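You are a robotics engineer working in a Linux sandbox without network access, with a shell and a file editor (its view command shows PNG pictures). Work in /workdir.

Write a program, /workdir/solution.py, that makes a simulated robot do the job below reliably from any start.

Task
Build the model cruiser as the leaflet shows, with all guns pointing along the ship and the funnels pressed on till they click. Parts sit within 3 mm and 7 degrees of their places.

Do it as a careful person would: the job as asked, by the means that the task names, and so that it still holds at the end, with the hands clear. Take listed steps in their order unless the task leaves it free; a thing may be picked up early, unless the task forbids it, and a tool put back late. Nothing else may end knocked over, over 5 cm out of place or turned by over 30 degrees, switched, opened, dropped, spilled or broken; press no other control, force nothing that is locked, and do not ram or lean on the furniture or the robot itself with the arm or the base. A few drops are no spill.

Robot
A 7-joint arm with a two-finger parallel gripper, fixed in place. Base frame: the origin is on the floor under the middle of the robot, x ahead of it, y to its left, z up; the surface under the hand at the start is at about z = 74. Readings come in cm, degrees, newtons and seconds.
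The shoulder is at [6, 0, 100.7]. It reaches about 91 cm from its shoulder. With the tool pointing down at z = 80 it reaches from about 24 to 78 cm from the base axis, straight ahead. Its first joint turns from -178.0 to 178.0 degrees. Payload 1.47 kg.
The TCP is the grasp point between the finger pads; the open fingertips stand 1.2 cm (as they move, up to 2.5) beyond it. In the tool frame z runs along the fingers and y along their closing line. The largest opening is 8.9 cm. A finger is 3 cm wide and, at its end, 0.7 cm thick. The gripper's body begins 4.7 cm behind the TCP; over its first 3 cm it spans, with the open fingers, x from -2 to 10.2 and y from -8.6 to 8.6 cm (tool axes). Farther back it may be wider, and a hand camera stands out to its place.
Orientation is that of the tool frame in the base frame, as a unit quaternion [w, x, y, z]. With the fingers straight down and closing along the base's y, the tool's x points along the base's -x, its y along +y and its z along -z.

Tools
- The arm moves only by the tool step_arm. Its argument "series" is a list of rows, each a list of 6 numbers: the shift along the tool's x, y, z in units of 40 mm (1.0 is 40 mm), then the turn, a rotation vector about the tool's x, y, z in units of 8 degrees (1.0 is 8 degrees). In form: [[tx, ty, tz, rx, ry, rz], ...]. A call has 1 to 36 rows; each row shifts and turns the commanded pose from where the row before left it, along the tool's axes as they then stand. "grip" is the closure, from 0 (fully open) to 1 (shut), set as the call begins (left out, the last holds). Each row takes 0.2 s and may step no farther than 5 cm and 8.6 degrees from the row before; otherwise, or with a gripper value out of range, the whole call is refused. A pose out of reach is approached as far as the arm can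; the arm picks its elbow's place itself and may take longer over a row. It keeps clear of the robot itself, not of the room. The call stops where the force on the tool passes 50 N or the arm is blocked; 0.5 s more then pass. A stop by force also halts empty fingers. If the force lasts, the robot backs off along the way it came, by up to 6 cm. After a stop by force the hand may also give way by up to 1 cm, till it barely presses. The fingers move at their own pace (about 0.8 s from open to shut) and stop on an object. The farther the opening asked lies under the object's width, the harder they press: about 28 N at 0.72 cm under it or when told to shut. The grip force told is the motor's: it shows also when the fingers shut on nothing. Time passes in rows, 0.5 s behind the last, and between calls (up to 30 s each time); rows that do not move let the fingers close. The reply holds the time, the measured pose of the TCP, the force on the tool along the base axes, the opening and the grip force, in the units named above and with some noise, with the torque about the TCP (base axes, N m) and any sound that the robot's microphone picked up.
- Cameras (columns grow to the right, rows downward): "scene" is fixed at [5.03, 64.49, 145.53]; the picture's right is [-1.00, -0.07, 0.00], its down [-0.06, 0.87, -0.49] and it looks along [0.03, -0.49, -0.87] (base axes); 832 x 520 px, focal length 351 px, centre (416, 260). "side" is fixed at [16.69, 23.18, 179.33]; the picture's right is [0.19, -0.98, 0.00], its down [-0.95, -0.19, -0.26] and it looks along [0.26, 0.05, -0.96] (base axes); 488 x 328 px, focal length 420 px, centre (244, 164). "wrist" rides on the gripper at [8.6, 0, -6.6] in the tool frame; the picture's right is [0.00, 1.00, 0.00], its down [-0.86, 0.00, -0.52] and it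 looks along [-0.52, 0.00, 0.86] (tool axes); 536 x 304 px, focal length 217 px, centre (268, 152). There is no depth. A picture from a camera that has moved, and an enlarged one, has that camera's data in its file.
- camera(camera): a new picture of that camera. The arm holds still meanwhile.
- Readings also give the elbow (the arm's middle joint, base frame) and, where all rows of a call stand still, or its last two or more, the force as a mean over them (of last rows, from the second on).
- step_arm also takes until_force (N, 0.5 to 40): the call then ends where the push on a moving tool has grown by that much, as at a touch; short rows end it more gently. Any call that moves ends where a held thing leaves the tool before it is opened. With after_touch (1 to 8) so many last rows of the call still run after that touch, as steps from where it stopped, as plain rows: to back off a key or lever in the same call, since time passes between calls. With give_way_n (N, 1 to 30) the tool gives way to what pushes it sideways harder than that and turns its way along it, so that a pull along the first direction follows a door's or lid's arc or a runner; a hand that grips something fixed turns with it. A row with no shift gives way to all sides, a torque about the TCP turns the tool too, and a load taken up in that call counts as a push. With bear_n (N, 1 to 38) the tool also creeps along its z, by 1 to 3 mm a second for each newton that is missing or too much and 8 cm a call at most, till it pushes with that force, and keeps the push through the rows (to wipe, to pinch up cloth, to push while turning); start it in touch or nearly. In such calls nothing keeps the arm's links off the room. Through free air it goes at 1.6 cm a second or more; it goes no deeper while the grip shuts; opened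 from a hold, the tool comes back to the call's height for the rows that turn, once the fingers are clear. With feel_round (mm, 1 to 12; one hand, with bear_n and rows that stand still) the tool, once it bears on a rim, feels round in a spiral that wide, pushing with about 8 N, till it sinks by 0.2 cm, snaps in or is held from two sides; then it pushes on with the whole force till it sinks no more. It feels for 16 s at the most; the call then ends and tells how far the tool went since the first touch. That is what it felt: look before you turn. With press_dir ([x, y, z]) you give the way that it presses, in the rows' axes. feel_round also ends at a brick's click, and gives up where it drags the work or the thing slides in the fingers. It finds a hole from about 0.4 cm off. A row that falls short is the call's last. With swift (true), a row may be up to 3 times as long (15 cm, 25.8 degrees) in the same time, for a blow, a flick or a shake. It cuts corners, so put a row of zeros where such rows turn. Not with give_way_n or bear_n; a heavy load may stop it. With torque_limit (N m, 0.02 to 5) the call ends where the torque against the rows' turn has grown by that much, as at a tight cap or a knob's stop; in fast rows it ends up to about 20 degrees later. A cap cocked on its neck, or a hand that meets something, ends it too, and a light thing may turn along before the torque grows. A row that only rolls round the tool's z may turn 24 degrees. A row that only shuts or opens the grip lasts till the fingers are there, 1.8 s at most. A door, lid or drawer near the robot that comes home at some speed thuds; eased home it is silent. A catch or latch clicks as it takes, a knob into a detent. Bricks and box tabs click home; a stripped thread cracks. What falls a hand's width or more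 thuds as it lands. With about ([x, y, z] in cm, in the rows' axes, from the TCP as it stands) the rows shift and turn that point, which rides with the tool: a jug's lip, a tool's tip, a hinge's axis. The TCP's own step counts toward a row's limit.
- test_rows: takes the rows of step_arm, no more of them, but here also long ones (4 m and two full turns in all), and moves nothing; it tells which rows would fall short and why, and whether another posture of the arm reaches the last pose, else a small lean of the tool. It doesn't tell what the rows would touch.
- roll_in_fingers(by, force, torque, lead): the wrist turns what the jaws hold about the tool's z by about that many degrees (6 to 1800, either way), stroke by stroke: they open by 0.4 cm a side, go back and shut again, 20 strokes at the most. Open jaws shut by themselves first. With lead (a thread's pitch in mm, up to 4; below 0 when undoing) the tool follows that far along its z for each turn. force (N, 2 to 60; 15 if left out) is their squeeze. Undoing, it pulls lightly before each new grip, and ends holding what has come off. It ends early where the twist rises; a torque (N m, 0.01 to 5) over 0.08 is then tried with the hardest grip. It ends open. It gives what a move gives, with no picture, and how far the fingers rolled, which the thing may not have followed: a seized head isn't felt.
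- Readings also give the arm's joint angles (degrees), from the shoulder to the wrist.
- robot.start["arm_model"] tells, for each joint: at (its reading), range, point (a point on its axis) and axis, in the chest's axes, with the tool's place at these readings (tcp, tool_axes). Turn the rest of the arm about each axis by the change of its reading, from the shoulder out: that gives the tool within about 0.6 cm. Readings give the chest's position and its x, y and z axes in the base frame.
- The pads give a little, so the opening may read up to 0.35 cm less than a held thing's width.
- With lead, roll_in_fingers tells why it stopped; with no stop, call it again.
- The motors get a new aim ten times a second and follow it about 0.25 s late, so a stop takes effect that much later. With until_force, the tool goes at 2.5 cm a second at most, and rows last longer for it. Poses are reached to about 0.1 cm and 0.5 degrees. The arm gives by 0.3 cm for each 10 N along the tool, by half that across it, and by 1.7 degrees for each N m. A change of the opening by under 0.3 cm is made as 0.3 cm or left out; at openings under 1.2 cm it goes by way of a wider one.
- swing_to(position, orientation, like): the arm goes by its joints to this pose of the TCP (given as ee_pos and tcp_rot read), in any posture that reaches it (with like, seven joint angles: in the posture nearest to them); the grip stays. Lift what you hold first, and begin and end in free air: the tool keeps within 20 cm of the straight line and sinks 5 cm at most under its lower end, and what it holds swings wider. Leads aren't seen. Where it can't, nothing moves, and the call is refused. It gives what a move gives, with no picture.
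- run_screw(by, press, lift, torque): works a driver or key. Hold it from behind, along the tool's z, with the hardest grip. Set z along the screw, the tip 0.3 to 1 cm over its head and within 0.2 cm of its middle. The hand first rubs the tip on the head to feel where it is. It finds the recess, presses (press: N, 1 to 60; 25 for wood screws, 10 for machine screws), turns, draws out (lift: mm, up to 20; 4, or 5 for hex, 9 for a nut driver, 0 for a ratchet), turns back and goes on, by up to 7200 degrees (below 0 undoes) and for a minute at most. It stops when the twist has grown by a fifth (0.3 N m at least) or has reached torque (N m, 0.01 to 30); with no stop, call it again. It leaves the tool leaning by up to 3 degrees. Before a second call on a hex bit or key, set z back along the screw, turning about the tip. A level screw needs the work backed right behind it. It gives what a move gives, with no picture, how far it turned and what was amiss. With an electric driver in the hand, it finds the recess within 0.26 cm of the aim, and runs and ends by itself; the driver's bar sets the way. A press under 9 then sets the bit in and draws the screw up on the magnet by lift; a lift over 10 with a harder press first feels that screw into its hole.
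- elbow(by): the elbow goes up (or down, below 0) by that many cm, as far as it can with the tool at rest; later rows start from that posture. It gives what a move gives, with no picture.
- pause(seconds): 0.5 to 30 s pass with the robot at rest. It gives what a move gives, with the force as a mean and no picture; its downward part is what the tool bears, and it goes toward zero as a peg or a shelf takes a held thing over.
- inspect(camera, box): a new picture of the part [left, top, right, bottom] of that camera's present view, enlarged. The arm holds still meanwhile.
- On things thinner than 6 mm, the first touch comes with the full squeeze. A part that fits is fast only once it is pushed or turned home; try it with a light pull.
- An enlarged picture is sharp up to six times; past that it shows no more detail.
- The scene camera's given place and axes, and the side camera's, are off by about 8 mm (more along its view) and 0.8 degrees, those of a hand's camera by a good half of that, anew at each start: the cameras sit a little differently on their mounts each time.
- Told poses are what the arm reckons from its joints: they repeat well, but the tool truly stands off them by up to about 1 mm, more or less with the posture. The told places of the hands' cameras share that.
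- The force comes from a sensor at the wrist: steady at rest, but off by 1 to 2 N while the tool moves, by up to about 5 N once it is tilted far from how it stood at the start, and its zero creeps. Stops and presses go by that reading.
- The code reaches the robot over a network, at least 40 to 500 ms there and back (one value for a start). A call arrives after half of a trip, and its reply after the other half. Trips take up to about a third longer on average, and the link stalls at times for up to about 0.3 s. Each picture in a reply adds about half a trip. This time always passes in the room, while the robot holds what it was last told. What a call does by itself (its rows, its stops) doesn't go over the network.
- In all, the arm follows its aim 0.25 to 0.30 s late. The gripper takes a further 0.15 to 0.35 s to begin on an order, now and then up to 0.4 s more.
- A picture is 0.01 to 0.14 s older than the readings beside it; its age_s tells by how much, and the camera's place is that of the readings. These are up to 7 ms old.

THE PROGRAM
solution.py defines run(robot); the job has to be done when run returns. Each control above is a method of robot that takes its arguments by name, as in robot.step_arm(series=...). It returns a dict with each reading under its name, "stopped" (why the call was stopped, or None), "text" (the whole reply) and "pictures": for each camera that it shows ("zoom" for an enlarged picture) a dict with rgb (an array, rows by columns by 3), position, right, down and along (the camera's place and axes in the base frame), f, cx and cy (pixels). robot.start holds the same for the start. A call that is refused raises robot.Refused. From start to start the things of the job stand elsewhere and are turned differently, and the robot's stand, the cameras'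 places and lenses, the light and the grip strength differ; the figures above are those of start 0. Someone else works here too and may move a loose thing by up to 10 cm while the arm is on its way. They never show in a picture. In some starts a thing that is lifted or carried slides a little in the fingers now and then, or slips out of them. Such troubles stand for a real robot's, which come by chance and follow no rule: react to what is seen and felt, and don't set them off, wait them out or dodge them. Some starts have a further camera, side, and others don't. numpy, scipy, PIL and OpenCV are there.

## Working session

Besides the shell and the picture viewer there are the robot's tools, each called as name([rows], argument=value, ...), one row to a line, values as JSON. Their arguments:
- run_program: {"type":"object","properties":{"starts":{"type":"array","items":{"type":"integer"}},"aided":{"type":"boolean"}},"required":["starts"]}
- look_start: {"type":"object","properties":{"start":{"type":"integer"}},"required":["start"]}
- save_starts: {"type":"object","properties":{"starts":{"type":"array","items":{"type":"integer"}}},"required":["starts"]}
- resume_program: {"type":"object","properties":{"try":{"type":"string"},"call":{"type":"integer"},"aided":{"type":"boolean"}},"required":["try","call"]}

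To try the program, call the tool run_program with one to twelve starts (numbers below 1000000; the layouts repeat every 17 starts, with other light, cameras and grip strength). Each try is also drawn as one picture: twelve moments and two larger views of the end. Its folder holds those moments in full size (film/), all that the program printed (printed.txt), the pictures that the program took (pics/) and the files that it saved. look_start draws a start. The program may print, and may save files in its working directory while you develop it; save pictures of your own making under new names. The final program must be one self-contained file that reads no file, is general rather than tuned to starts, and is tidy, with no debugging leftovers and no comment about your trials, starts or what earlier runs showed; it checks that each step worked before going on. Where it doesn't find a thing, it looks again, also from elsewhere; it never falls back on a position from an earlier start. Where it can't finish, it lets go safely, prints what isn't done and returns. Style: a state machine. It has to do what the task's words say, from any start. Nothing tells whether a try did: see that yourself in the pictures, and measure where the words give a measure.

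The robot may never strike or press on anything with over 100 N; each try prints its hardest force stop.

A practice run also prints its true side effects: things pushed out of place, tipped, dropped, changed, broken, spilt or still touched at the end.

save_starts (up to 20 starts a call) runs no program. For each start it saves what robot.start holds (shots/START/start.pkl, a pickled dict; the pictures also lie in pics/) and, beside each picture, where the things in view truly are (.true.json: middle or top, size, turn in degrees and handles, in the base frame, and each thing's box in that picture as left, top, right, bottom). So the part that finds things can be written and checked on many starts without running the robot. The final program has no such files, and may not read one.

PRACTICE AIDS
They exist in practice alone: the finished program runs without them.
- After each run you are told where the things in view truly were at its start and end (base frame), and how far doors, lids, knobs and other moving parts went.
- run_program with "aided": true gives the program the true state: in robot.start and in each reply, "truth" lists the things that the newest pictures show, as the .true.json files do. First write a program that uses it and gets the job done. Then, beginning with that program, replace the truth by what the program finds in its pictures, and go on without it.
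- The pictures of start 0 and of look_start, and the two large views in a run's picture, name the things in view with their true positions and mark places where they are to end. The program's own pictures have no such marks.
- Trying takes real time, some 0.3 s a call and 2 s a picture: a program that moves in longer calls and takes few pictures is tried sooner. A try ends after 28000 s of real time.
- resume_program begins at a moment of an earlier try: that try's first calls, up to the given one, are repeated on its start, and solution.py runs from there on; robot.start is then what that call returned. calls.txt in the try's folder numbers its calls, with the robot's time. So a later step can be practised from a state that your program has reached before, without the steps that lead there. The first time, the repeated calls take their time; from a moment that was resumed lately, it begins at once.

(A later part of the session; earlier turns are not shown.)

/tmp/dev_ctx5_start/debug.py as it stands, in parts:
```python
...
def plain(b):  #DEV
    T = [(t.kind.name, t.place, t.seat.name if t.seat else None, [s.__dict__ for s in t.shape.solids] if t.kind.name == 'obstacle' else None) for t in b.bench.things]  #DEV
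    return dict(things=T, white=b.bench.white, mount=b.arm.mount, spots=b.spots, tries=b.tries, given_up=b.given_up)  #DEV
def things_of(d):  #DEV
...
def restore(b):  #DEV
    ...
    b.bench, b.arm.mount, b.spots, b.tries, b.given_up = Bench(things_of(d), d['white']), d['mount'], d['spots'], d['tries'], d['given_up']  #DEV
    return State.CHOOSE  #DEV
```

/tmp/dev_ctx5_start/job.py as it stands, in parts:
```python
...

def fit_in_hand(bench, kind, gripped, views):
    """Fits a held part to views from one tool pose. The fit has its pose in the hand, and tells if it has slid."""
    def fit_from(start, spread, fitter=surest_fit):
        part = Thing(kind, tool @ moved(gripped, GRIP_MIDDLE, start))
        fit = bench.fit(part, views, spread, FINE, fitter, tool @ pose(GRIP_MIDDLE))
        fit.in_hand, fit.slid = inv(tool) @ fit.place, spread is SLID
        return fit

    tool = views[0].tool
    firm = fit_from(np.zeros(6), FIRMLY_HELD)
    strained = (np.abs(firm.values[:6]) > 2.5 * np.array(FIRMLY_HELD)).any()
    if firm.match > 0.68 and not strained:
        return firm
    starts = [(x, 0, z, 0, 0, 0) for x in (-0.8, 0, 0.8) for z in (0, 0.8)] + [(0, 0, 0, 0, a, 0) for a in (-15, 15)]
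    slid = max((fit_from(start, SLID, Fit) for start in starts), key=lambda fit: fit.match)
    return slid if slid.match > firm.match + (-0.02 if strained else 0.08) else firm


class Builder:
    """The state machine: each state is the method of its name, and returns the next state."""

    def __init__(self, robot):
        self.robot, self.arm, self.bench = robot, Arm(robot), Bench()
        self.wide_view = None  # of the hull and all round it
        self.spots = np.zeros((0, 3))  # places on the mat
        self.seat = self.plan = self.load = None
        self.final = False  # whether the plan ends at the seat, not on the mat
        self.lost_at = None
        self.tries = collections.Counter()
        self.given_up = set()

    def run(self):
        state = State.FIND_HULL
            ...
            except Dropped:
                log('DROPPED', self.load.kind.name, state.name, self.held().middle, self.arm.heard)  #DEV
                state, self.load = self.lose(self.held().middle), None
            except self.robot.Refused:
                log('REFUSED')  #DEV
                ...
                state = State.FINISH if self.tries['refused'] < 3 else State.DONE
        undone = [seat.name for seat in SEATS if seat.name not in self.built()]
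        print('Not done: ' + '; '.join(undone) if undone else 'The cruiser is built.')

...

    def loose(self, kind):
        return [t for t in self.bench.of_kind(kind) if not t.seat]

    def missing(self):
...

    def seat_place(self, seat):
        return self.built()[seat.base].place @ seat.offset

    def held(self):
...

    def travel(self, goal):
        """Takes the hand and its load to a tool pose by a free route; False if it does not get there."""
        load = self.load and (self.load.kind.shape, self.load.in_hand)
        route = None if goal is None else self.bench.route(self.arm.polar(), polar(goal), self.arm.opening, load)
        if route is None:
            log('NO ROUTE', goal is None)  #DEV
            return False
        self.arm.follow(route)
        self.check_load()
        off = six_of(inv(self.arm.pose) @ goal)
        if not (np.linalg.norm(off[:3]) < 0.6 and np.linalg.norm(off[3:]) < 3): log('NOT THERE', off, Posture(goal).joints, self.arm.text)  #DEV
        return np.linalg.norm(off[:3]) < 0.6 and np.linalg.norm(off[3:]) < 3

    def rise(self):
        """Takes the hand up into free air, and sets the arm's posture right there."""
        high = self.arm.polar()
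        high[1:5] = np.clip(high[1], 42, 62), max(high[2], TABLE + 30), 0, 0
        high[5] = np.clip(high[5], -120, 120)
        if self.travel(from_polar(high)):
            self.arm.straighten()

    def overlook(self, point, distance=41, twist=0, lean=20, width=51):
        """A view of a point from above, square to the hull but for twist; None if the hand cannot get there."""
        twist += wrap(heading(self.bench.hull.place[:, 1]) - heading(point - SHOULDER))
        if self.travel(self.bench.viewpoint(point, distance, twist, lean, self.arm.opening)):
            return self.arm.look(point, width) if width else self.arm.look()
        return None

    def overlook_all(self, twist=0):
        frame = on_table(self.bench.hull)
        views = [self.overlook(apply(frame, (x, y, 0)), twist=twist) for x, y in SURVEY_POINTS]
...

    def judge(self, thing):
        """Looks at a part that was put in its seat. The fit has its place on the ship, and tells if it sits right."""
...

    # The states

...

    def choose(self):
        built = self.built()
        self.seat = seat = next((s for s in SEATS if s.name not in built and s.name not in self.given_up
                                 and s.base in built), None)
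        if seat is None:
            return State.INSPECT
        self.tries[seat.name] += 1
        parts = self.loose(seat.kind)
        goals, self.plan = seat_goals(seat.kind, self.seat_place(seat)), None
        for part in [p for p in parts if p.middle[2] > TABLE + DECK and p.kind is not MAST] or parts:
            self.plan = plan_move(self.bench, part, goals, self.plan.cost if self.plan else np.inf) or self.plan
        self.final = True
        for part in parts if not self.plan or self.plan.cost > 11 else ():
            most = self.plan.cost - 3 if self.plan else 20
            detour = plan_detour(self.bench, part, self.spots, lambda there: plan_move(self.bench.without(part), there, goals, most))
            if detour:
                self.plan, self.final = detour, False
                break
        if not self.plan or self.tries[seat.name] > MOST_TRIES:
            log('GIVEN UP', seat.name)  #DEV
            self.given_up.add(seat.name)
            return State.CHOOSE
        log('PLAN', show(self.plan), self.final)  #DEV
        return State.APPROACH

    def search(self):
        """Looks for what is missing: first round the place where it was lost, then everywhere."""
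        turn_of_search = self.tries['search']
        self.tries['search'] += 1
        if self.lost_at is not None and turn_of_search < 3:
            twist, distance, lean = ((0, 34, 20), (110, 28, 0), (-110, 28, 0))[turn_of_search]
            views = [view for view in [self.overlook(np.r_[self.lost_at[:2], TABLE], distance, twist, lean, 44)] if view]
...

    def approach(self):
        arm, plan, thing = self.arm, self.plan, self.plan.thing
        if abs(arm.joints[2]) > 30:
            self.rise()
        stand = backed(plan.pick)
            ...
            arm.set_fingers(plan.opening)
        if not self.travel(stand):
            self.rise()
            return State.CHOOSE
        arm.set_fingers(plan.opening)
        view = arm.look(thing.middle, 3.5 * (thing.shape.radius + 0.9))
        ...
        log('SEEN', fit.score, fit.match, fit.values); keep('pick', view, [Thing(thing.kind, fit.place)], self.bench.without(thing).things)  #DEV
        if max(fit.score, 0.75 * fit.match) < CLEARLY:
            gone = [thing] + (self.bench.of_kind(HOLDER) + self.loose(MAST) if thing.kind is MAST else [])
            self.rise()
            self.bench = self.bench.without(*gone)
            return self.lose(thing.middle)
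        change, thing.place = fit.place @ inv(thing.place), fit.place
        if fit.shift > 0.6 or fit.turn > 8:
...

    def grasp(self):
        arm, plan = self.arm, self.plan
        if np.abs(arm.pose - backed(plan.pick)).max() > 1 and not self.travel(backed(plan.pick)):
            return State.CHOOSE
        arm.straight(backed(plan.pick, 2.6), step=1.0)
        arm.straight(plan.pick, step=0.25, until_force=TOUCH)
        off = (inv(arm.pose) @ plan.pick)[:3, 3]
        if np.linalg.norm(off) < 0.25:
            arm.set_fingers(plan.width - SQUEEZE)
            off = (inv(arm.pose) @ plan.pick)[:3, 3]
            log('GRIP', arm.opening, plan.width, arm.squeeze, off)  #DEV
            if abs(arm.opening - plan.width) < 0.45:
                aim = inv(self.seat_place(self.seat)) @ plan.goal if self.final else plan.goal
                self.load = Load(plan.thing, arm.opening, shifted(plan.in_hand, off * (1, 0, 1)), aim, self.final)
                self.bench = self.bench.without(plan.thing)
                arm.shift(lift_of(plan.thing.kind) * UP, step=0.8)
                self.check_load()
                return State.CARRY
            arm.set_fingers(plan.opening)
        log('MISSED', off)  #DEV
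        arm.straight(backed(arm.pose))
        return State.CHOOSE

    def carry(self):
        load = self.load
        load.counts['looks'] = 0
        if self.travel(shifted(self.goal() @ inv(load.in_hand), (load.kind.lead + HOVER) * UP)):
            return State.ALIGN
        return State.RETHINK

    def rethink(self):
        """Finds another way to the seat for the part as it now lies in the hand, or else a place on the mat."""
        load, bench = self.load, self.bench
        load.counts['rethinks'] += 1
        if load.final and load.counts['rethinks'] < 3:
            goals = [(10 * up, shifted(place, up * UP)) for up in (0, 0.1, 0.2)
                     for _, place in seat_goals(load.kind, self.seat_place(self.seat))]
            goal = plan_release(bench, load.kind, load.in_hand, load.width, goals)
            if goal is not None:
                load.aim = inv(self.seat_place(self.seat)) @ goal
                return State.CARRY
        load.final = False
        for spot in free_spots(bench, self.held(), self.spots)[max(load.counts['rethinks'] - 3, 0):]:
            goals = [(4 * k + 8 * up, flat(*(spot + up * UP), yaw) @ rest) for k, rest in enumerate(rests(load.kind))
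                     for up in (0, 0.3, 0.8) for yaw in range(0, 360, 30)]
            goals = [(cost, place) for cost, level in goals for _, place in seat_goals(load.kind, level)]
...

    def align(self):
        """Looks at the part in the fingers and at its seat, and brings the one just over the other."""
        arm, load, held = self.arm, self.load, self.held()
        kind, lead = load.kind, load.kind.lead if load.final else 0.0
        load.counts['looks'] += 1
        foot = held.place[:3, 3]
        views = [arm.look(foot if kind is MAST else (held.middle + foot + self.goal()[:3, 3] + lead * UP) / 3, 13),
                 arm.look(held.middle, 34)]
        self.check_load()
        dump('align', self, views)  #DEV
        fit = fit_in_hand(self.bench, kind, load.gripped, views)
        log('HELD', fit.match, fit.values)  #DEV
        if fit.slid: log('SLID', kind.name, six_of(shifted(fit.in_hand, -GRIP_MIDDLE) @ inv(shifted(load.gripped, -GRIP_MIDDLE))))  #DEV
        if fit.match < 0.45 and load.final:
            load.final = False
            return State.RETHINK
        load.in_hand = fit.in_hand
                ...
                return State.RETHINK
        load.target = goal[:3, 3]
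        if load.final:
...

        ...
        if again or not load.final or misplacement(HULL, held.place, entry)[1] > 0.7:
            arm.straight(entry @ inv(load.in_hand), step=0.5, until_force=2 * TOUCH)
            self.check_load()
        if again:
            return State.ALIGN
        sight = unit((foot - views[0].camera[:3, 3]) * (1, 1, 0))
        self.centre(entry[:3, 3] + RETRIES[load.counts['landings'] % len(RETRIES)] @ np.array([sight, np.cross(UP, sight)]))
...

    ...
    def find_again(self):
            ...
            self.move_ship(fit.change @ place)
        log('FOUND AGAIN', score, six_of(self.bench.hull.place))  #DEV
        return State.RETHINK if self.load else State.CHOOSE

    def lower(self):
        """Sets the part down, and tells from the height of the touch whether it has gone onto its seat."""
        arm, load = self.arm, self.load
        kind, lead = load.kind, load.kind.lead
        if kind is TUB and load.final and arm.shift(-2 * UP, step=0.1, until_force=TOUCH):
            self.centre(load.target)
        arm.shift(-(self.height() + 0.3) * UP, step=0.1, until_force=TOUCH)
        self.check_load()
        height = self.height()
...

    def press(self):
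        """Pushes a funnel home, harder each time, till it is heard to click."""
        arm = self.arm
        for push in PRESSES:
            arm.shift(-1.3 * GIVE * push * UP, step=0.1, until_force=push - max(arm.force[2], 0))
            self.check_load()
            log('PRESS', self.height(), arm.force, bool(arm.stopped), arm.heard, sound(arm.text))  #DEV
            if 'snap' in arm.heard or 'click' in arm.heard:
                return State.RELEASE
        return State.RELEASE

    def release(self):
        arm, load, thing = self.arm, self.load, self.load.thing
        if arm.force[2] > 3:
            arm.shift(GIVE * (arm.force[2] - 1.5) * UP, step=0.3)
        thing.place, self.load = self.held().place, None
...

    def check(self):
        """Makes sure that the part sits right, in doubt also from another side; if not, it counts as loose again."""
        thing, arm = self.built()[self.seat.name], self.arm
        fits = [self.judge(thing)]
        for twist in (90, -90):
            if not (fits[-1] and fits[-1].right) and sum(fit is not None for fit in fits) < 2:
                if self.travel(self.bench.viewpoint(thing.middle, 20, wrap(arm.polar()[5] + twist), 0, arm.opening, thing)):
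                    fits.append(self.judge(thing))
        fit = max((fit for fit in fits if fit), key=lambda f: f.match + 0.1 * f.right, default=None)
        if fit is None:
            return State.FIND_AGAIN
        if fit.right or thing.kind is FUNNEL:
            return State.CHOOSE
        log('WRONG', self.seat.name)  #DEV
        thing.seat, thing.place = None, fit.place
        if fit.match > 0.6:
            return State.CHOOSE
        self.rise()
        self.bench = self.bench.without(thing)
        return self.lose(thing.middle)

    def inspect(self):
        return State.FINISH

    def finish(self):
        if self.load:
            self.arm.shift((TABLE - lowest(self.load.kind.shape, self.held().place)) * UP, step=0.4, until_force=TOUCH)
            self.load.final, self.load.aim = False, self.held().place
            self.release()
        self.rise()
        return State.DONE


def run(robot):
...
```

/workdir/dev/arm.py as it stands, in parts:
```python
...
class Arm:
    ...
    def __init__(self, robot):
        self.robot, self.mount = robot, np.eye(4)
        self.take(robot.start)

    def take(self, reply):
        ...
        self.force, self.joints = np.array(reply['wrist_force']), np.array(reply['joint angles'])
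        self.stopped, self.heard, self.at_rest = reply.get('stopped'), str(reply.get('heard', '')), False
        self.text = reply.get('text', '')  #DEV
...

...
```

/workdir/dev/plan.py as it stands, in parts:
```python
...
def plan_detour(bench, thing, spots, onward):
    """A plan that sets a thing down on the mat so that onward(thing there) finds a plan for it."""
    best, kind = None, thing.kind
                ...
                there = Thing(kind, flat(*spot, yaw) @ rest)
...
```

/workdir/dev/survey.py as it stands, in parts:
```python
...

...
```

```bash
cd /workdir; python3 - <<'E'
s=open('dev/job.py').read()
def sub(a,b):
    global s
    assert a in s,a
    s=s.replace(a,b,1)
def between(a,b,new):
    global s
    i=s.index(a); j=s.index(b,i)
    s=s[:i]+new+s[j:]

between('def fit_in_hand','class Builder','''def fit_in_hand(bench, kind, gripped, views):
    """Fits a held part to a near and a wide view. The fit has its pose in the hand, and tells if it has slid."""
    def fit_from(in_hand, spread=SLID, shown=views, reaches=FINE, fitter=Fit):
        fit = bench.fit(Thing(kind, tool @ in_hand), shown, spread, reaches, fitter, tool @ pose(GRIP_MIDDLE))
        fit.in_hand, fit.slid = inv(tool) @ fit.place, spread is SLID
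        return fit

    def slides(along_x, along_z, swings):
        return [moved(gripped, GRIP_MIDDLE, (x, 0, z, 0, swing, 0)) for x in along_x for z in along_z for swing in swings]

    tool = views[0].tool
    firm = fit_from(gripped, FIRMLY_HELD, fitter=surest_fit)
    strained = (np.abs(firm.values[:6]) > 2.5 * np.array(FIRMLY_HELD)).any()
    if firm.match > 0.68 and not strained:
        return firm
    fits = [fit_from(start) for start in slides((-0.8, 0, 0.8), (0, 0.8), [0]) + slides([0], [0], (-15, 15))]
    if max(fit.match for fit in fits) < 0.68:
        rough = [fit_from(start, SLID, views[1:], (0.6, 0.35, 0.2))
                 for start in slides(np.arange(-2, 3) * 0.8, np.arange(-1, 3) * 0.8, range(-90, 91, 15))]
        fits += [fit_from(fit.in_hand) for fit in sorted(rough, key=lambda f: -f.score * min(f.length, firm.length))[:5]]
    slid = max(fits, key=lambda f: f.match * min(f.length, 0.6 * firm.length))
    return slid if slid.match > firm.match + (-0.02 if strained else 0.08) else firm


''')

sub('''        self.lost_at = None
        self.tries = collections.Counter()
        self.given_up = set()
''','''        self.lost_at = None
        self.changed = self.knocked = False  # what may have happened to the ship since it was last looked over
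        self.tries = collections.Counter()
        self.clicked, self.given_up = set(), set()  # names of seats
''')
sub('''                state, self.load = self.lose(self.held().middle), None
''','''                self.knocked |= self.over_ship(self.held().middle, 5)
                state, self.load = self.lose(self.held().middle), None
''')
sub("undone = [seat.name for seat in SEATS if seat.name not in self.built()]","undone = [seat.name for seat in SEATS if not self.is_done(seat)]")
sub('''    def loose(self, kind):
        return [t for t in self.bench.of_kind(kind) if not t.seat]
''','''    def is_done(self, seat):
        return seat.name in self.built() and (seat.kind is not FUNNEL or seat.name in self.clicked)

    def loose(self, *kinds):
        return [t for t in self.bench.things if t.kind in kinds and not t.seat]

    def over_ship(self, point, margin=0.0):
        return bool((np.abs(apply(inv(self.bench.hull.place), point)[:2]) < HULL.shape.high[:2] + margin).all())
''')
sub('''        return self.built()[seat.base].place @ seat.offset
''','''        under = [self.seat_place(other) for other in SEATS if other.name == seat.base]
        return (under[0] if under else self.bench.hull.place) @ seat.offset
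''')
between('    def travel(','    def overlook(','''    def travel(self, goal):
        """Takes the hand and its load to a tool pose by a free route; False if it does not get there."""
        arm, load = self.arm, self.load and (self.load.kind.shape, self.load.in_hand)
        route = None if goal is None else self.bench.route(arm.polar(), polar(goal), arm.opening, load)
        if route is None:
            log('NO ROUTE', goal is None)  #DEV
            return False
        way = [arm.pose] + route
        arm.follow(route)
        self.check_load()
        if arm.is_at(goal):
            return True
        log('NOT THERE', six_of(inv(arm.pose) @ goal), Posture(goal).joints, arm.force)  #DEV
        if arm.stopped or np.linalg.norm(arm.force) > TOUCH:
            here = int(np.argmin([np.abs(tool - arm.pose).sum() for tool in way]))
            arm.straight(*way[max(here - 2, 0):max(here, 1)][::-1])
            self.knocked = True
            self.check_load()
        return False

    def rise(self):
        """Takes the hand up into free air, and sets the arm's posture right there."""
        high = self.arm.polar()
        high[1:5] = np.clip(high[1], 42, 62), max(high[2], TABLE + 30), 0, 0
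        high[5] = np.clip(high[5], -120, 120)
        self.travel(from_polar(high))
        if self.arm.pose[2, 3] > TABLE + 27:
            self.arm.straighten()

''')

between('    def judge(','    # The states','''    def look_at_load(self):
        """Near and wide views of the load and what lies under it, and the load's fit to them."""
        arm, load, held = self.arm, self.load, self.held()
        foot = held.place[:3, 3]
        under = foot - min(np.linalg.norm(self.goal()[:3, 3] + load.kind.lead * UP - foot), 2.5) * UP
        views = [arm.look(foot if load.kind is MAST else (held.middle + foot + under) / 3, 13), arm.look(held.middle, 34)]
        self.check_load()
        dump('align', self, views)  #DEV
        fit = fit_in_hand(self.bench, load.kind, load.gripped, views)
        log('HELD', load.kind.name, fit.match, fit.values)  #DEV
        if fit.slid: log('SLID', load.kind.name, six_of(shifted(fit.in_hand, -GRIP_MIDDLE) @ inv(shifted(load.gripped, -GRIP_MIDDLE))))  #DEV
        if fit.match > 0.45:
            load.in_hand = fit.in_hand
            load.gripped = fit.in_hand if fit.slid else load.gripped
        return views, fit

    def judge(self, thing, views):
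        """Fits a part that was put in its seat. The fit has its place on the ship, and tells if it sits right."""
        seat, kind = thing.seat, thing.kind
        base = self.locate_base(seat, views, self.bench)
        wanted, scene = self.seat_place(seat) if base is None else base @ seat.offset, self.bench.without(thing)
        expected = Thing(kind, wanted @ inv(self.seat_place(seat)) @ thing.place)
        fit = scene.fit(expected, views, SEATED, FINE)
        if fit.match < 0.7:
            fit = max(fit, scene.fit(expected, views, ANYHOW, (0.9,) + FINE), key=lambda f: f.match)
        distance, turned = misplacement(kind, fit.place, wanted)
        leaning = kind in (MAST, TUB) and angle((wanted if kind is TUB else fit.place)[:3, 2], UP) > 1.5
        fit.right, fit.on_ship = fit.match > 0.55 and distance < 0.24 and turned < 4.5 and not leaning, base is not None
        log('CHECK', seat.name, fit.right, fit.match, fit.values, np.array([distance, turned])); keep('check', views[0], [Thing(kind, fit.place)], scene.things)  #DEV
        fit.place = self.seat_place(seat) @ inv(wanted) @ fit.place
        return fit

    def examine(self, thing, twists):
        """The best of up to two judgements of a part from near by, with the hand turned by these twists; or None."""
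        arm, fits = self.arm, []
        for twist in twists:
            if len(fits) == 2 or any(fit.right and fit.on_ship for fit in fits):
                break
            if twist is None or self.travel(self.bench.viewpoint(
                    thing.middle, 20, wrap(arm.polar()[5] + twist), 0, arm.opening, thing)):
                views = [arm.look(thing.middle, 3.5 * (thing.shape.radius + 1.2)), arm.look(thing.middle, 34)]
                dump('check', self, views)  #DEV
                fits.append(self.judge(thing, views))
        return max(fits, key=lambda fit: fit.match + 0.1 * fit.right + 0.1 * fit.on_ship, default=None)

    def unseat(self, thing, fit):
        """Counts a part as loose again, with all that stands on it; as missing if the fit has not found it."""
        log('WRONG', thing.seat.name)  #DEV
        riders = [t for t in self.built().values() if t.seat and t.seat.base == thing.seat.name]
        if any(t.seat and t.seat.name in self.clicked for t in [thing] + riders):
            print('The %s is out of place and cannot be taken off.' % thing.seat.name)
            self.given_up.add(thing.seat.name)
            return
        for rider in riders:
            self.unseat(rider, None)
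        thing.seat = None
        if fit and fit.match > 0.6:
            thing.place = fit.place
        elif fit:
            self.rise()
            self.bench, self.lost_at = self.bench.without(thing), thing.middle

    def forget_moved(self, views):
        """Takes the loose things off the bench that these views would have to show, but do not."""
        for thing in self.loose(*KINDS):
            showing = [view for view in views if view.shows(apply(thing.place, thing.shape.corners)).all()
                       and self.bench.in_view(thing, view.tool, view.opening) > 0.7]
            if showing and not is_there(self.bench.fit(thing, showing, ANYHOW, (0.4, 0.25, 0.15))):
                log('GONE', thing.kind.name, thing.middle)  #DEV
                self.bench = self.bench.without(thing)

    def plan_for(self, seat):
        """The next plan toward filling a seat, and whether it ends there."""
        bench, goals, plan = self.bench, seat_goals(seat.kind, self.seat_place(seat)), None
        if seat.name in self.built():
            return plan_move(bench, self.built()[seat.name], goals), True
        parts = self.loose(seat.kind)
        for part in [p for p in parts if self.over_ship(p.middle) and p.middle[2] > TABLE + DECK] or parts:
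            plan = plan_move(bench, part, goals, plan.cost if plan else np.inf) or plan
        for part in parts if not plan or plan.cost > 11 else ():
            most = plan.cost - 3 if plan else 20
            detour = plan_detour(bench, part, self.spots, lambda there: plan_move(bench.without(part), there, goals, most))
            if detour:
                return detour, False
        return (plan, True) if plan else (self.clear_way(parts + [Thing(seat.kind, goals[0][1])]), False)

    def clear_way(self, things):
        """A plan that takes one of the loose parts near these things to a free place on the mat, or None."""
        near = [(gap_between(t.shape, t.place, other.shape, other.place, 6.0) - other.middle[2], other)
                for t in things for other in self.loose(*KINDS) if other is not t
                and gap_between(t.shape, t.place, other.shape, other.place, 6.0) < 6.0]
        for _, other in sorted(near, key=lambda pair: pair[0]):
            plan = plan_detour(self.bench, other, self.spots, None)
            if plan:
                return plan
        return None

''')

between('    def choose(','    def approach(','''    def choose(self):
        self.seat = seat = next((s for s in SEATS if not self.is_done(s) and s.name not in self.given_up
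                                 and s.base in self.built()), None)
        if self.knocked or seat is None:
            return State.INSPECT if self.knocked or self.changed else State.FINISH
        self.tries[seat.name] += 1
        self.plan, self.final = self.plan_for(seat) if self.tries[seat.name] <= MOST_TRIES else (None, False)
        if not self.plan:
            log('GIVEN UP', seat.name)  #DEV
            self.given_up.add(seat.name)
            return State.CHOOSE
        log('PLAN', show(self.plan), self.final)  #DEV
        return State.APPROACH

    def search(self):
        """Looks for what is missing or has moved: first round the place where it was lost, then everywhere."""
        turn_of_search = self.tries['search']
        self.tries['search'] += 1
        if self.lost_at is not None and turn_of_search < 3:
            twist, distance, lean = ((0, 34, 20), (110, 30, 0), (-110, 30, 0))[turn_of_search]
            views = [view for view in [self.overlook(np.r_[self.lost_at[:2], TABLE], distance, twist, lean, 44)] if view]
        else:
            views = self.overlook_all(twist=(0, 60, -60)[turn_of_search % 3])
        dump('search', self, views)  #DEV
        self.forget_moved(views)
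        for tumbled in (False, True):
            find_things(self.bench, views, self.missing(), tumbled)
        log('SEARCHED', [k.name for k in self.missing()])  #DEV
        return State.SEARCH if self.missing() and turn_of_search < 5 else State.CHOOSE

''')
sub('''        if abs(arm.joints[2]) > 30:
            self.rise()''','''        if arm.out_of_posture(30):
            self.rise()''')
sub('''        if not self.travel(stand):
            self.rise()
            return State.CHOOSE
''','''        if not self.travel(stand):
            return self.miss()
''')
sub('''        if max(fit.score, 0.75 * fit.match) < CLEARLY:
            gone = [thing] + (self.bench.of_kind(HOLDER) + self.loose(MAST) if thing.kind is MAST else [])
            self.rise()
            self.bench = self.bench.without(*gone)
            return self.lose(thing.middle)
''','''        if not is_there(fit):
            if thing.seat:
                self.knocked = True
                return State.CHOOSE
            arm.straight(backed(arm.pose, 3))
            self.rise()
            self.bench = self.bench.without(thing)
            return self.lose(thing.middle)
''')
between('    def grasp(','    def rethink(','''    def grasp(self):
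        arm, plan = self.arm, self.plan
        if not arm.is_at(backed(plan.pick)) and not self.travel(backed(plan.pick)):
            return self.miss()
        arm.straight(backed(plan.pick, 2.6), step=1.0)
        arm.straight(plan.pick, step=0.25, until_force=TOUCH)
        off = (inv(arm.pose) @ plan.pick)[:3, 3]
        if np.linalg.norm(off) < 0.25:
            arm.set_fingers(plan.width - SQUEEZE)
            off = (inv(arm.pose) @ plan.pick)[:3, 3]
            log('GRIP', arm.opening, plan.width, arm.squeeze, off)  #DEV
            if abs(arm.opening - plan.width) < 0.45:
                aim = inv(self.seat_place(self.seat)) @ plan.goal if self.final else plan.goal
                self.load = Load(plan.thing, arm.opening, shifted(plan.in_hand, off * (1, 0, 1)), aim, self.final)
                self.bench, self.changed = self.bench.without(plan.thing), True
                if plan.thing.seat:
                    return State.PRESS
                arm.shift(lift_of(plan.thing.kind) * UP, step=0.8)
                self.check_load()
                return State.CARRY
            arm.set_fingers(plan.opening)
        log('MISSED', off)  #DEV
        arm.straight(backed(arm.pose))
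        return self.miss()

    def carry(self):
        """Brings the part over its goal, so high that it touches nothing however it may have slid on the way."""
        load, bench, shape = self.load, self.bench, self.load.kind.shape
        load.counts['looks'] = 0
        hover = stand_off = shifted(self.goal() @ inv(load.in_hand), (load.kind.lead + HOVER) * UP)
        for up in np.arange(0.8, 10, 0.8):
            higher = from_polar(drawn_in(polar(shifted(hover, up * UP)))[0])
            if bench.gap(shape, stand_off @ load.in_hand, SWING) == SWING or \\
                    bench.clearance(higher, load.width, (shape, load.in_hand), 0.2) < 0.2:
                break
            stand_off = higher
        if self.travel(stand_off):
            return State.ALIGN
        self.look_at_load()
        return State.RETHINK

''')
sub("        if load.final and load.counts['rethinks'] < 3:","        if load.final and load.counts['rethinks'] < 5:")
sub('''        load.final = False
        for spot in free_spots(bench, self.held(), self.spots)[max(load.counts['rethinks'] - 3, 0):]:
''','''        load.final = False
        load.counts['spots'] += 1
        for spot in free_spots(bench, self.held(), self.spots)[load.counts['spots'] // 2:]:
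''')
between('    def align(','        load.target = goal[:3, 3]','''    def align(self):
        """Looks at the part in the fingers and at its seat, and brings the one just over the other."""
        arm, load, before = self.arm, self.load, self.held()
        kind, lead = load.kind, load.kind.lead if load.final else 0.0
        load.counts['looks'] += 1
        views, fit = self.look_at_load()
        held, goal = self.held(), self.goal()
        if fit.match <= 0.45 and load.final:
            load.final = False
            return State.RETHINK
        if fit.slid:
            tool = goal @ inv(load.in_hand)
            if angle(held.place[:3, 2], before.place[:3, 2]) > 8 or \\
                    tightness(self.bench, Thing(kind, goal), tool, load.width, load.width + LET_GO, lead + HOVER) == np.inf:
                return State.RETHINK
''')
sub('''            arm.straight(entry @ inv(load.in_hand), step=0.5, until_force=2 * TOUCH)
''','''            tool = entry @ inv(load.in_hand)
            above = shifted(tool, np.clip(arm.pose[2, 3] - tool[2, 3], 0, HOVER - 0.5) * UP)
            arm.straight(above, tool, step=0.5, until_force=1.5 * TOUCH)
''')
sub("sight = unit((foot - views[0].camera[:3, 3]) * (1, 1, 0))","sight = unit((held.place - views[0].camera)[:3, 3] * (1, 1, 0))")
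sub('''        log('FOUND AGAIN', score, six_of(self.bench.hull.place))  #DEV
        return State.RETHINK if self.load else State.CHOOSE
''','''        log('FOUND AGAIN', score, six_of(self.bench.hull.place))  #DEV
        self.knocked = True
        if not self.load:
            return State.CHOOSE
        self.load.counts['rethinks'] += 2
        return State.RETHINK
''')
sub('''        arm.shift(-(self.height() + 0.3) * UP, step=0.1, until_force=TOUCH)
''','''        arm.heard = ''
        arm.shift(-(self.height() + 0.3) * UP, step=0.1, until_force=TOUCH)
''')
between('    def press(','    def release(','''    def press(self):
        """Pushes a funnel home, harder each time, till it is heard to click."""
        arm = self.arm
        for push in PRESSES:
            if not arm.clicked:
                arm.shift(-1.3 * GIVE * push * UP, step=0.1, until_force=push - max(arm.force[2], 0))
                self.check_load()
                log('PRESS', self.held().place[2, 3] - self.seat_place(self.seat)[2, 3], arm.force, bool(arm.stopped), sound(arm.text))  #DEV
        if arm.clicked:
            self.clicked.add(self.seat.name)
        else:
            self.tries[self.seat.name] += 2
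        return State.RELEASE

''')
sub("        arm.heard = ''\n","")
sub("                self.bench, self.changed = self.bench.without(plan.thing), True\n","                self.bench, self.changed, arm.clicked = self.bench.without(plan.thing), True, False\n")
between('    def check(','    def finish(','''    def check(self):
        """Makes sure that the part sits right, in doubt also from another side."""
        thing = self.built()[self.seat.name]
        fit = self.examine(thing, (None, 90, -90))
        if not fit.on_ship:
            return State.FIND_AGAIN
        if not fit.right:
            self.unseat(thing, fit)
        return self.lose(self.lost_at) if not fit.right and self.missing() else State.CHOOSE

    def inspect(self):
        """Looks the whole ship over, and closely at each part that seems not to sit right."""
        self.changed = self.knocked = False
        self.tries['inspections'] += 1
        if self.tries['inspections'] > 12:
            return State.CHOOSE
        sound, missing = set(), len(self.missing())
        for x, twist in ((-14, -110), (0, -110), (14, -110), (14, 110), (0, 110), (-14, 110)):
            point = apply(self.bench.hull.place, (x, 0, 3))
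            due = [t for t in self.built().values() if t.seat and t not in sound and abs(t.seat and apply(
                inv(self.bench.hull.place), t.middle)[0] - x) <= 7]
            view = self.overlook(point, 25, twist, 0, 34) if due else None
            if view: dump('inspect', self, [view])  #DEV
            sound.update(t for t in due if view and self.bench.in_view(t, view.tool, view.opening) > 0.4
                         and self.judge(t, [view]).right)
        for seat in SEATS:
            thing = self.built().get(seat.name)
            fit = self.examine(thing, (0, 90, -90)) if thing and thing not in sound and seat.name not in self.given_up else None
            if fit and not fit.right:
                self.unseat(thing, fit)
        return self.lose(self.lost_at) if len(self.missing()) > missing else State.CHOOSE

''')
sub("abs(t.seat and apply(\n                inv(self.bench.hull.place), t.middle)[0] - x) <= 7]","\n                   abs(apply(inv(self.bench.hull.place), t.middle)[0] - x) <= 7]")
sub("and t not in sound and \n","and t not in sound and\n")
sub('''    def seat_place(self''','''    def miss(self):
        """After a plan that did not get hold of its part: another grasp is favoured, and the surroundings looked at."""
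        self.plan.thing.shunned.append(inv(self.plan.in_hand)[:3, :3])
        self.rise()
        return self.lose(self.plan.thing.middle)

    def seat_place(self''')
sub("self.held().middle, self.arm.heard)  #DEV","self.held().middle, sound(self.arm.text))  #DEV")
s=s.replace("sound, missing = set()","right, missing = set()").replace("t not in sound","t not in right").replace("sound.update","right.update").replace("thing not in sound","thing not in right")
open('dev/job.py','w').write(s)

def fsub(f,a,b):
    t=open('dev/'+f).read(); assert a in t,(f,a); open('dev/'+f,'w').write(t.replace(a,b,1))
fsub('arm.py',"        self.robot, self.mount = robot, np.eye(4)\n","        self.robot, self.mount, self.clicked = robot, np.eye(4), False\n")
fsub('arm.py',"self.stopped, self.heard, self.at_rest = reply.get('stopped'), str(reply.get('heard', '')), False","self.stopped, self.at_rest = reply.get('stopped'), False\n        self.clicked |= any(noise in str(reply.get('heard', '')) for noise in ('snap', 'click'))")
fsub('survey.py','''def on_table(hull):''','''def is_there(fit):
    return max(fit.score, 0.75 * fit.match) > CLEARLY


def on_table(hull):''')
fsub('plan.py','''    """A plan that sets a thing down on the mat so that onward(thing there) finds a plan for it."""''','''    """A plan that sets a thing down on the mat so that onward(thing there), if given, finds a plan for it."""''')
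fsub('plan.py','''                plan = onward(there) if bench.without(thing).gap(kind.shape, there.place, 0.8) >= 0.8 else None
                if plan:
                    goals += [(plan.cost, place) for _, place in seat_goals(kind, there.place)]
''','''                if bench.without(thing).gap(kind.shape, there.place, 0.8) >= 0.8:
                    plan = onward(there) if onward else None
                    if plan or not onward:
                        goals += [(plan.cost if plan else 0, place) for _, place in seat_goals(kind, there.place)]
''')
fsub('debug.py',"tries=b.tries, given_up=b.given_up)","tries=b.tries, given_up=b.given_up, clicked=b.clicked)")
fsub('debug.py',"    return State.CHOOSE  #DEV","    b.clicked, b.changed = d.get('clicked') or {t.seat.name for t in b.bench.of_kind(FUNNEL) if t.seat}, True  #DEV\n    return State.CHOOSE  #DEV")
E
grep -h -o "heard: .*" runs/0[12]*/log.txt | sort | uniq -c; dev/rs 021_start26 346; python3 -m pyflakes solution.py 2>&1 | head
```

```text
     14 heard: snap
      1 heard: thud
2047 ../solution.py
python3.13: No module named pyflakes
```

resume_program(try="021_start26", call=346)

```text
start 26: the program ran to its end; ended at 1047 s after 251 calls; force stops 0; side effects: none; picture: runs/024_start26/film.png
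truly, at the start (base frame, cm): cruiser hull middle [44.2, 48.8, 78.3], turned -45.0 degrees; small turret middle [37.6, 67.4, 74.7], turned -44.0 degrees; small turret middle [14.4, 56.0, 74.7], turned 27.0 degrees; small turret middle [29.5, 32.5, 74.7], turned 133.0 degrees; small turret middle [28.8, 39.6, 74.7], turned -48.0 degrees; twin turret middle [6.8, 50.5, 74.8], turned 4.0 degrees; lifeboat middle [20.5, 51.7, 74.7], turned 98.0 degrees; twin turret middle [52.1, 11.5, 74.8], turned -140.0 degrees; lifeboat middle [68.2, 41.2, 74.7], turned -12.0 degrees; deckhouse middle [36.9, 41.8, 75.4], turned -47.0 degrees; bridge middle [14.9, 47.6, 75.0], turned -145.0 degrees; wheelhouse middle [41.8, 21.3, 74.9], turned 5.0 degrees; mast middle [58.1, 17.4, 80.5], turned -67.0 degrees; lookout tub middle [36.1, 23.3, 74.6], turned 92.0 degrees; mast middle [62.5, 19.3, 80.5], turned -67.0 degrees; lookout tub middle [23.8, 68.8, 74.6], turned 108.0 degrees
truly, at the end (base frame, cm): cruiser hull middle [44.2, 48.8, 78.3], turned -45.0 degrees; small turret middle [53.0, 44.8, 81.7], turned 135.0 degrees; small turret middle [35.5, 52.9, 81.7], turned -45.0 degrees; small turret middle [48.3, 40.1, 81.7], turned 135.0 degrees; small turret middle [40.2, 57.6, 81.7], turned -45.0 degrees; twin turret middle [30.6, 62.4, 82.2], turned -46.0 degrees; lifeboat middle [41.8, 46.4, 81.7], turned 135.0 degrees; twin turret middle [57.9, 35.2, 82.2], turned 135.0 degrees; lifeboat middle [46.6, 51.2, 81.7], turned 135.0 degrees; deckhouse middle [44.2, 48.9, 82.4], turned -45.0 degrees; bridge middle [38.1, 55.1, 84.2], turned -45.0 degrees; wheelhouse middle [38.2, 55.0, 85.7], turned 135.0 degrees; mast middle [35.0, 58.1, 87.1], turned 91.0 degrees; lookout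 tub middle [34.9, 58.1, 89.8], turned 11.0 degrees; mast middle [53.5, 39.5, 87.1], turned 90.0 degrees; lookout tub middle [53.5, 39.5, 89.8], turned -144.0 degrees
The cruiser is built.
```

```bash
cd /workdir; W=150 dev/lg 024_start26 'PLAN|DOWN|CHECK|PRESS|DROPPED|NO|HELD|SLID|WRONG|GIVEN|MISSED|SEARCHED|FOUND|ERROR|GONE' | head -120; cat runs/024_start26/printed.txt
```

```text
=== /workdir/runs/024_start26
PLAN funnel cost 6.0 w 2.4/4.1 lean 38 52 str 33.0 56.9 tw -39 -125 tilt 0.0 pad [-1.7 -0.   3.8] at [17.4  38.57 75.18] True
HELD funnel 0.802 [-0.72  0.01  0.18 -0.04  0.69  0.28  0.01]
SLID funnel [ 0.08  0.02  0.17 -0.04  0.69  0.28]
ERROR 0.227 [ 0.21  0.09  5.88 -0.21 -0.71  0.05]
HELD funnel 0.859 [-0.01 -0.01 -0.05  0.03 -1.06  0.17  0.01]
ERROR 0.093 [-0.09 -0.04  0.06  0.13  0.78  0.04]
DOWN 0.175 [-0.4 -0.6  1.8] True 
PRESS 0.007 [-1.1 -0.3  2. ] True heard: snap
CHECK middle funnel True 0.855 [-0.01 -0.01  0.05  0.08 -0.24 -0.19  0.  ] [0.05 0.25]
PLAN funnel cost 6.4 w 2.4/4.1 lean 30 60 str 52.4 58.8 tw -10 -128 tilt 0.0 pad [-1.7  0.   3.3] at [48.42 19.43 75.25] True
HELD funnel 0.868 [-0.74  0.03  0.   -0.07 -1.04 -0.31  0.  ]
SLID funnel [ 0.06  0.02  0.02 -0.07 -1.04 -0.31]
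ERROR 0.111 [-0.02  0.13  5.99 -0.45  0.73  0.43]
HELD funnel 0.831 [-0.    0.01  0.   -0.04 -0.01 -0.1   0.  ]
ERROR 0.164 [-0.16 -0.01  0.02 -0.33 -0.01 -0.  ]
DOWN 0.192 [-0.2 -0.8  1.7] True 
PRESS 0.034 [-0.6 -2.8  2.5] True heard: snap
CHECK aft funnel True 0.88 [ 0.01 -0.02  0.03  0.17 -0.09 -0.32  0.  ] [0.04 0.19]
PLAN mast cost 0.1 w 0.7/2.4 lean 0 0 str 47.9 58.9 tw -5 -117 tilt 0.0 pad [ 0.  -0.   8.7] at [58.11 17.52 80.63] True
HELD mast 0.843 [ 0.04  0.03  0.03  0.11  0.54 -0.03  0.  ]
ERROR 0.279 [-0.15  0.26  4.14  0.19  0.01  0.12]
HELD mast 0.845 [ 0.05  0.03  0.02  0.09  0.52 -0.03  0.  ]
ERROR 0.017 [ 0.01  0.02 -0.05  0.35  0.17  0.14]
DOWN 0.132 [-0.1  0.   1.4] True 
CHECK fore mast True 0.881 [ 0.02 -0.02  0.01  0.04 -0.34  0.06  0.  ] [0.03 0.34]
PLAN mast cost 0.1 w 0.7/2.4 lean 0 0 str 52.7 56.0 tw 131 -5 tilt 0.0 pad [ 0.  -0.   8.7] at [62.51 19.43 80.63] True
HELD mast 0.875 [ 0.1   0.02  0.04  0.03  0.91 -0.02  0.01]
ERROR 0.193 [ 0.13 -0.14  3.49 -0.6  -0.56 -0.24]
HELD mast 0.864 [ 0.09  0.02  0.03  0.01  1.05 -0.    0.  ]
ERROR 0.085 [ 0.08 -0.02 -0.01 -0.28 -0.39  0.24]
DOWN 0.053 [0.1 0.1 1.2] True 
CHECK aft mast True 0.913 [-0.01 -0.05  0.03 -0.33  0.15  0.05 -0.  ] [0.06 0.36]
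PLAN lookout tub cost 0.7 w 2.1/3.8 lean 8 7 str 33.7 58.6 tw -6 103 tilt 0.0 pad [ 0.5 -0.   3. ] at [36.12 23.24 74.64] True
DROPPED lookout tub CARRY [38.29 45.04 97.02] heard: thud
SEARCHED []
CHECK fore small turret, port True 0.844 [ 0.01 -0.01 -0.01  0.01  0.06  0.27 -0.  ] [0.02 0.27]
CHECK fore small turret, starboard True 0.851 [ 0.04 -0.02 -0.01 -0.14  0.1   0.36  0.  ] [0.05 0.4 ]
CHECK fore twin turret True 0.83 [ 0.02 -0.04 -0.01  0.57 -0.31 -0.85  0.  ] [0.05 1.07]
CHECK bridge True 0.883 [ 0.03  0.04 -0.08  1.55  0.19  0.12  0.01] [0.09 1.57]
CHECK wheelhouse True 0.962 [-0.01  0.03  0.01  0.28 -0.04 -0.14  0.  ] [0.03 0.32]
CHECK fore mast True 0.812 [ 0.   -0.02 -0.02  0.66  0.11 -0.04 -0.  ] [0.03 0.67]
CHECK port lifeboat True 0.927 [ 0.04 -0.01 -0.01  0.22 -0.07  0.05  0.  ] [0.04 0.24]
CHECK starboard lifeboat True 0.941 [ 0.02 -0.03 -0.01  0.15 -0.37 -0.48  0.  ] [0.03 0.63]
CHECK deckhouse True 0.894 [ 0.    0.03 -0.04  0.28  1.19  0.19  0.03] [0.05 1.24]
CHECK fore funnel True 0.75 [-0.    0.01 -0.    0.21 -0.44  0.09 -0.01] [0.01 0.49]
CHECK middle funnel True 0.889 [-0.01  0.01  0.    0.36 -0.17 -0.04 -0.  ] [0.01 0.39]
CHECK aft funnel True 0.903 [-0.01 -0.    0.01  0.44  0.06 -0.04 -0.  ] [0.01 0.45]
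CHECK aft small turret, port True 0.851 [ 0.01  0.01  0.   -0.13  0.3   0.   -0.  ] [0.02 0.32]
CHECK aft small turret, starboard True 0.835 [0.01 0.02 0.01 0.15 0.01 0.05 0.  ] [0.03 0.16]
CHECK aft twin turret True 0.839 [ 0.04  0.02 -0.05 -0.16 -0.09 -0.01  0.01] [0.07 0.18]
CHECK aft mast True 0.859 [ 0.01 -0.03 -0.02  0.32  0.21  0.02 -0.  ] [0.03 0.38]
PLAN lookout tub cost 0.8 w 2.1/3.8 lean 0 0 str 44.2 60.4 tw -143 -41 tilt 0.0 pad [-1.2 -0.   2.9] at [38.9  41.23 74.62] True
HELD lookout tub 0.886 [-0.01  0.02 -0.01  0.19 -0.63 -0.35 -0.  ]
ERROR 0.143 [   0.15   -0.03    1.88    0.21    1.35 -134.5 ]
HELD lookout tub 0.784 [-0.02  0.03 -0.01  0.19 -0.25 -0.27 -0.  ]
ERROR 0.073 [-0.07 -0.01 -0.09  0.37  0.   -0.19]
DOWN 0.033 [-0.2  0.2  4.5] False 
CHECK fore lookout tub True 0.764 [-0.04  0.02  0.06  0.13 -0.01 -2.49  0.01] [0.08 0.12]
PLAN lookout tub cost 0.8 w 2.1/3.8 lean 8 7 str 61.4 57.0 tw -49 -101 tilt 0.0 pad [-0.5 -0.   3. ] at [23.6  68.89 74.62] True
HELD lookout tub 0.812 [-0.    0.03 -0.03 -0.14 -0.34 -0.02  0.  ]
ERROR 0.196 [   0.13   -0.16    2.6    -0.48    0.06 -134.84]
HELD lookout tub 0.787 [-0.01  0.03 -0.02  0.14 -0.16 -0.26  0.  ]
ERROR 0.117 [  0.13  -0.01   1.33  -0.41   0.36 -26.78]
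DOWN -0.055 [-0.6 -0.1  4. ] False 
CHECK aft lookout tub True 0.878 [-0.03  0.03  0.05 -0.14 -0.19  1.65  0.01] [0.06 0.23]
NOT THERE [ -6.67  25.37  -3.51   2.78  -6.89 -46.98] [[ 63.69  37.7    0.    57.61   0.    84.7  134.36]] [-0.1 -0.3  0.2]
NOT THERE [ -2.72  12.07  -2.5    2.92  -6.68 -50.09] [[ 51.2   29.12   0.    71.23   0.    79.69 119.18]] [-0.2 -0.2  0.4]
NOT THERE [  1.14  -1.44  -1.61   2.98  -6.75 -52.12] [[ 38.14  29.5    0.    70.65   0.    79.9  104.09]] [-0.3 -0.3  0.3]
NOT THERE [ 0.52  0.48 -1.29 -4.75 -5.74 82.14] [[  39.87   28.86    0.     71.62    0.     79.56 -119.18]] [-0.3 -0.4  0.1]
NOT THERE [-3.49 14.11 -1.26 -4.89 -5.79 83.75] [[  52.93   29.75    0.     70.25    0.     80.04 -104.09]] [-0.1 -0.3  0.6]
NOT THERE [-7.43 27.69 -1.2  -5.06 -5.71 86.34] [[ 65.22  40.25   0.    53.41  -0.    86.35 -89.11]] [-0.1 -0.3  0.2]
CHECK fore small turret, port True 0.859 [-0.    0.01 -0.04 -0.14 -0.04 -0.25  0.  ] [0.03 0.29]
CHECK fore small turret, starboard True 0.749 [ 0.05  0.04 -0.    0.27 -0.07 -1.24  0.01] [0.04 1.27]
CHECK aft small turret, port True 0.853 [ 0.    0.01 -0.03 -0.06 -0.07  0.33  0.  ] [0.03 0.34]
CHECK aft small turret, starboard True 0.801 [-0.    0.03  0.02 -0.41  0.52  0.15 -0.  ] [0.04 0.68]
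CHECK port lifeboat True 0.977 [ 0.03 -0.01 -0.   -0.15 -0.75  0.06  0.01] [0.03 0.77]
CHECK starboard lifeboat True 0.979 [-0.   -0.03  0.01 -0.11 -0.6   0.27  0.01] [0.03 0.67]
CHECK fore twin turret True 0.837 [ 0.05 -0.04  0.1  -1.19  0.11 -0.76  0.  ] [0.14 1.41]
CHECK aft twin turret True 0.846 [ 0.04 -0.02  0.03  0.37  0.21 -0.11  0.  ] [0.06 0.44]
NO ROUTE True
NO ROUTE True
NO ROUTE True
CHECK bridge True 0.933 [ 0.03  0.01  0.04  0.49 -0.26  0.06  0.  ] [0.05 0.56]
CHECK wheelhouse True 0.942 [ 0.01  0.05  0.07  0.17  0.6   0.04 -0.01] [0.09 0.62]
CHECK fore funnel True 0.773 [ 0.   -0.03 -0.01 -0.18 -0.04  0.42  0.  ] [0.03 0.18]
CHECK middle funnel True 0.784 [ 0.03 -0.04 -0.02 -0.04  0.01 -0.07  0.  ] [0.05 0.04]
CHECK aft funnel True 0.833 [-0.02 -0.02 -0.02  0.06  0.19 -0.08  0.  ] [0.04 0.2 ]
NO ROUTE True
NO ROUTE True
NO ROUTE True
NO ROUTE True
NO ROUTE True
NO ROUTE True
CHECK fore lookout tub True 0.868 [-0.05  0.    0.07 -0.38  0.09 -2.22  0.01] [0.09 0.39]
CHECK aft lookout tub True 0.949 [-0.07  0.    0.03 -0.04 -0.05  2.44 -0.  ] [0.08 0.06]
The cruiser is built.
```

```bash
cd /workdir; n=$(grep -n "CHECK aft lookout tub" runs/024_start26/log.txt | head -1 | cut -d: -f1); sed -n "$((n-26)),$((n+12))p" runs/024_start26/log.txt | cut -c1-260 | grep -v -E "SHIP|BASE|kept|dump"; grep -B3 -A3 DROPPED runs/024_start26/log.txt | cut -c1-250
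```

```text
  34.5 STATE ALIGN aft lookout tub 162
  34.5    . [53.41 39.52 98.13] w 2.12 16.6 F [-0.1 -0.2  0.5] j [   9.   76.  109.   56.  -88.  121. -175.]  
  34.6 HELD lookout tub 0.787 [-0.01  0.03 -0.02  0.14 -0.16 -0.26  0.  ]
  35.6 ERROR 0.117 [  0.13  -0.01   1.33  -0.41   0.36 -26.78]
  35.6    . [53.35 39.5  98.11] w 2.12 16.7 F [-0.2 -0.2  0.2] j [  10.   77.  112.   56.  -90.  122. -175.]  out of reach, approached as far as the arm can: row 1 (row 1: joint 7 at its end (1 is at the shoulder); short by 0.0 cm and 4.0 degrees)
  35.6    . [53.5  39.42 98.14] w 2.12 16.5 F [-0.3 -0.2  0.2] j [  10.   77.  112.   56.  -90.  122. -175.]  
  35.6    . [53.39 39.38 98.12] w 2.12 16.6 F [-0.3 -0.2  0.2] j [   9.   77.  112.   56.  -90.  122. -175.]  
  35.6 LEFT [0.05 0.03]
  35.6 STATE LOWER aft lookout tub 168
  35.6    . [53.38 39.39 96.19] w 2.09 16.5 F [-0.4 -0.2  0.4] j [   7.   79.  111.   60.  -90.  121. -174.]  
  35.6    . [53.48 39.42 96.22] w 2.09 17.3 F [-0.2 -0.2  0.4] j [   8.   79.  110.   59.  -90.  120. -174.]  
  35.6    . [53.45 39.52 96.24] w 2.09 16.5 F [-0.2 -0.3  0.4] j [   8.   79.  110.   59.  -90.  120. -174.]  
  35.6 LEFT [0.02 0.01]
  35.7    . [53.5  39.44 92.61] w 2.09 16.9 F [-0.3 -0.2  0.6] j [   5.   82.  108.   64.  -90.  117. -172.]  
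  35.7    . [53.4  39.5  92.24] w 2.09 16.3 F [-0.6 -0.1  4. ] j [   4.   82.  108.   65.  -90.  117. -172.]  
  35.7 DOWN -0.055 [-0.6 -0.1  4. ] False 
  35.7 STATE RELEASE aft lookout tub 173
  35.7    . [53.39 39.51 92.25] w 2.09 16.4 F [-0.4 -0.1  3. ] j [   4.   82.  108.   65.  -90.  117. -172.]  
  35.7    . [53.38 39.52 92.21] w 2.44 0.1 F [-0.2 -0.3  0.5] j [   4.   82.  108.   65.  -90.  117. -172.]  
  35.7    . [53.38 39.52 92.21] w 2.44 0.0 F [-0.2 -0.3  0.5] j [   4.   82.  108.   65.  -90.  117. -172.]  
  35.7    . [53.38 39.52 92.21] w 2.93 0.1 F [ 0.  -0.3  0.4] j [   4.   82.  108.   65.  -90.  117. -172.]  
  35.7    . [53.7  39.98 97.03] w 2.93 0.0 F [ 0.1 -0.3  0.4] j [  10.   79.  112.   56.  -93.  122. -175.]  
  35.7 STATE CHECK aft lookout tub 178
  35.7    . [53.7  39.98 97.01] w 2.93 0.0 F [-0.1 -0.4  0.2] j [  10.   79.  112.   56.  -93.  122. -175.]  
  36.7 CHECK aft lookout tub True 0.878 [-0.03  0.03  0.05 -0.14 -0.19  1.65  0.01] [0.06 0.23]
  36.7 STATE CHOOSE aft lookout tub 181
  36.7 STATE INSPECT  181
  36.7    . [53.77 39.77 97.98] w 2.93 0.0 F [-0.1 -0.3  0.2] j [  11.   77.  112.   54.  -92.  122. -175.]  out of reach, approached as far as the arm can: row 2 (row 2: joint 7 at its end (1 is at the shoulder); short by 0.6 cm and 0.0 degrees)
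  36.7 NOT THERE [ -6.67  25.37  -3.51   2.78  -6.89 -46.98] [[ 63.69  37.7    0.    57.61   0.    84.7  134.36]] [-0.1 -0.3  0.2]
  36.8    . [53.78 39.61 98.43] w 2.93 0.1 F [-0.2 -0.2  0.4] j [  11.   77.  112.   53.  -92.  123. -175.]  out of reach, approached as far as the arm can: row 1 (row 1: joint 7 at its end (1 is at the shoulder); short by 0.6 cm and 0.0 degrees)
  36.8 NOT THERE [ -2.72  12.07  -2.5    2.92  -6.68 -50.09] [[ 51.2   29.12   0.    71.23   0.    79.69 119.18]] [-0.2 -0.2  0.4]
  17.0    . [35.99 23.25 81.85] w 2.2 21.9 F [ 0.1 -0.4  0.2] j [ 60.   3. -22. 140.   1.  45.  -9.]  
  17.0 STATE CARRY fore lookout tub 107
  17.0    . [38.1  45.06 99.42] w 1.33 0.1 F [-0.3 -0.2  0.1] j [ 67.  17. -16.  91.   9.  74.  60.] stopped in row 19: the held thing left the tool; the commanded pose is now the measured one heard: thud
  17.0 DROPPED lookout tub CARRY [38.29 45.04 97.02] heard: thud
  17.0 STATE SEARCH fore lookout tub 108
  17.1    . [34.99 42.35 98.82] w 1.33 0.0 F [-0.1 -0.3  0.7] j [ 69.  -5. -11. 125. -11.  41.  25.]  
  17.1    . [34.99 42.35 98.82] w 1.33 0.1 F [-0.1 -0.3  0.6] j [ 69.  -5. -11. 125. -11.  41.  25.]  
```

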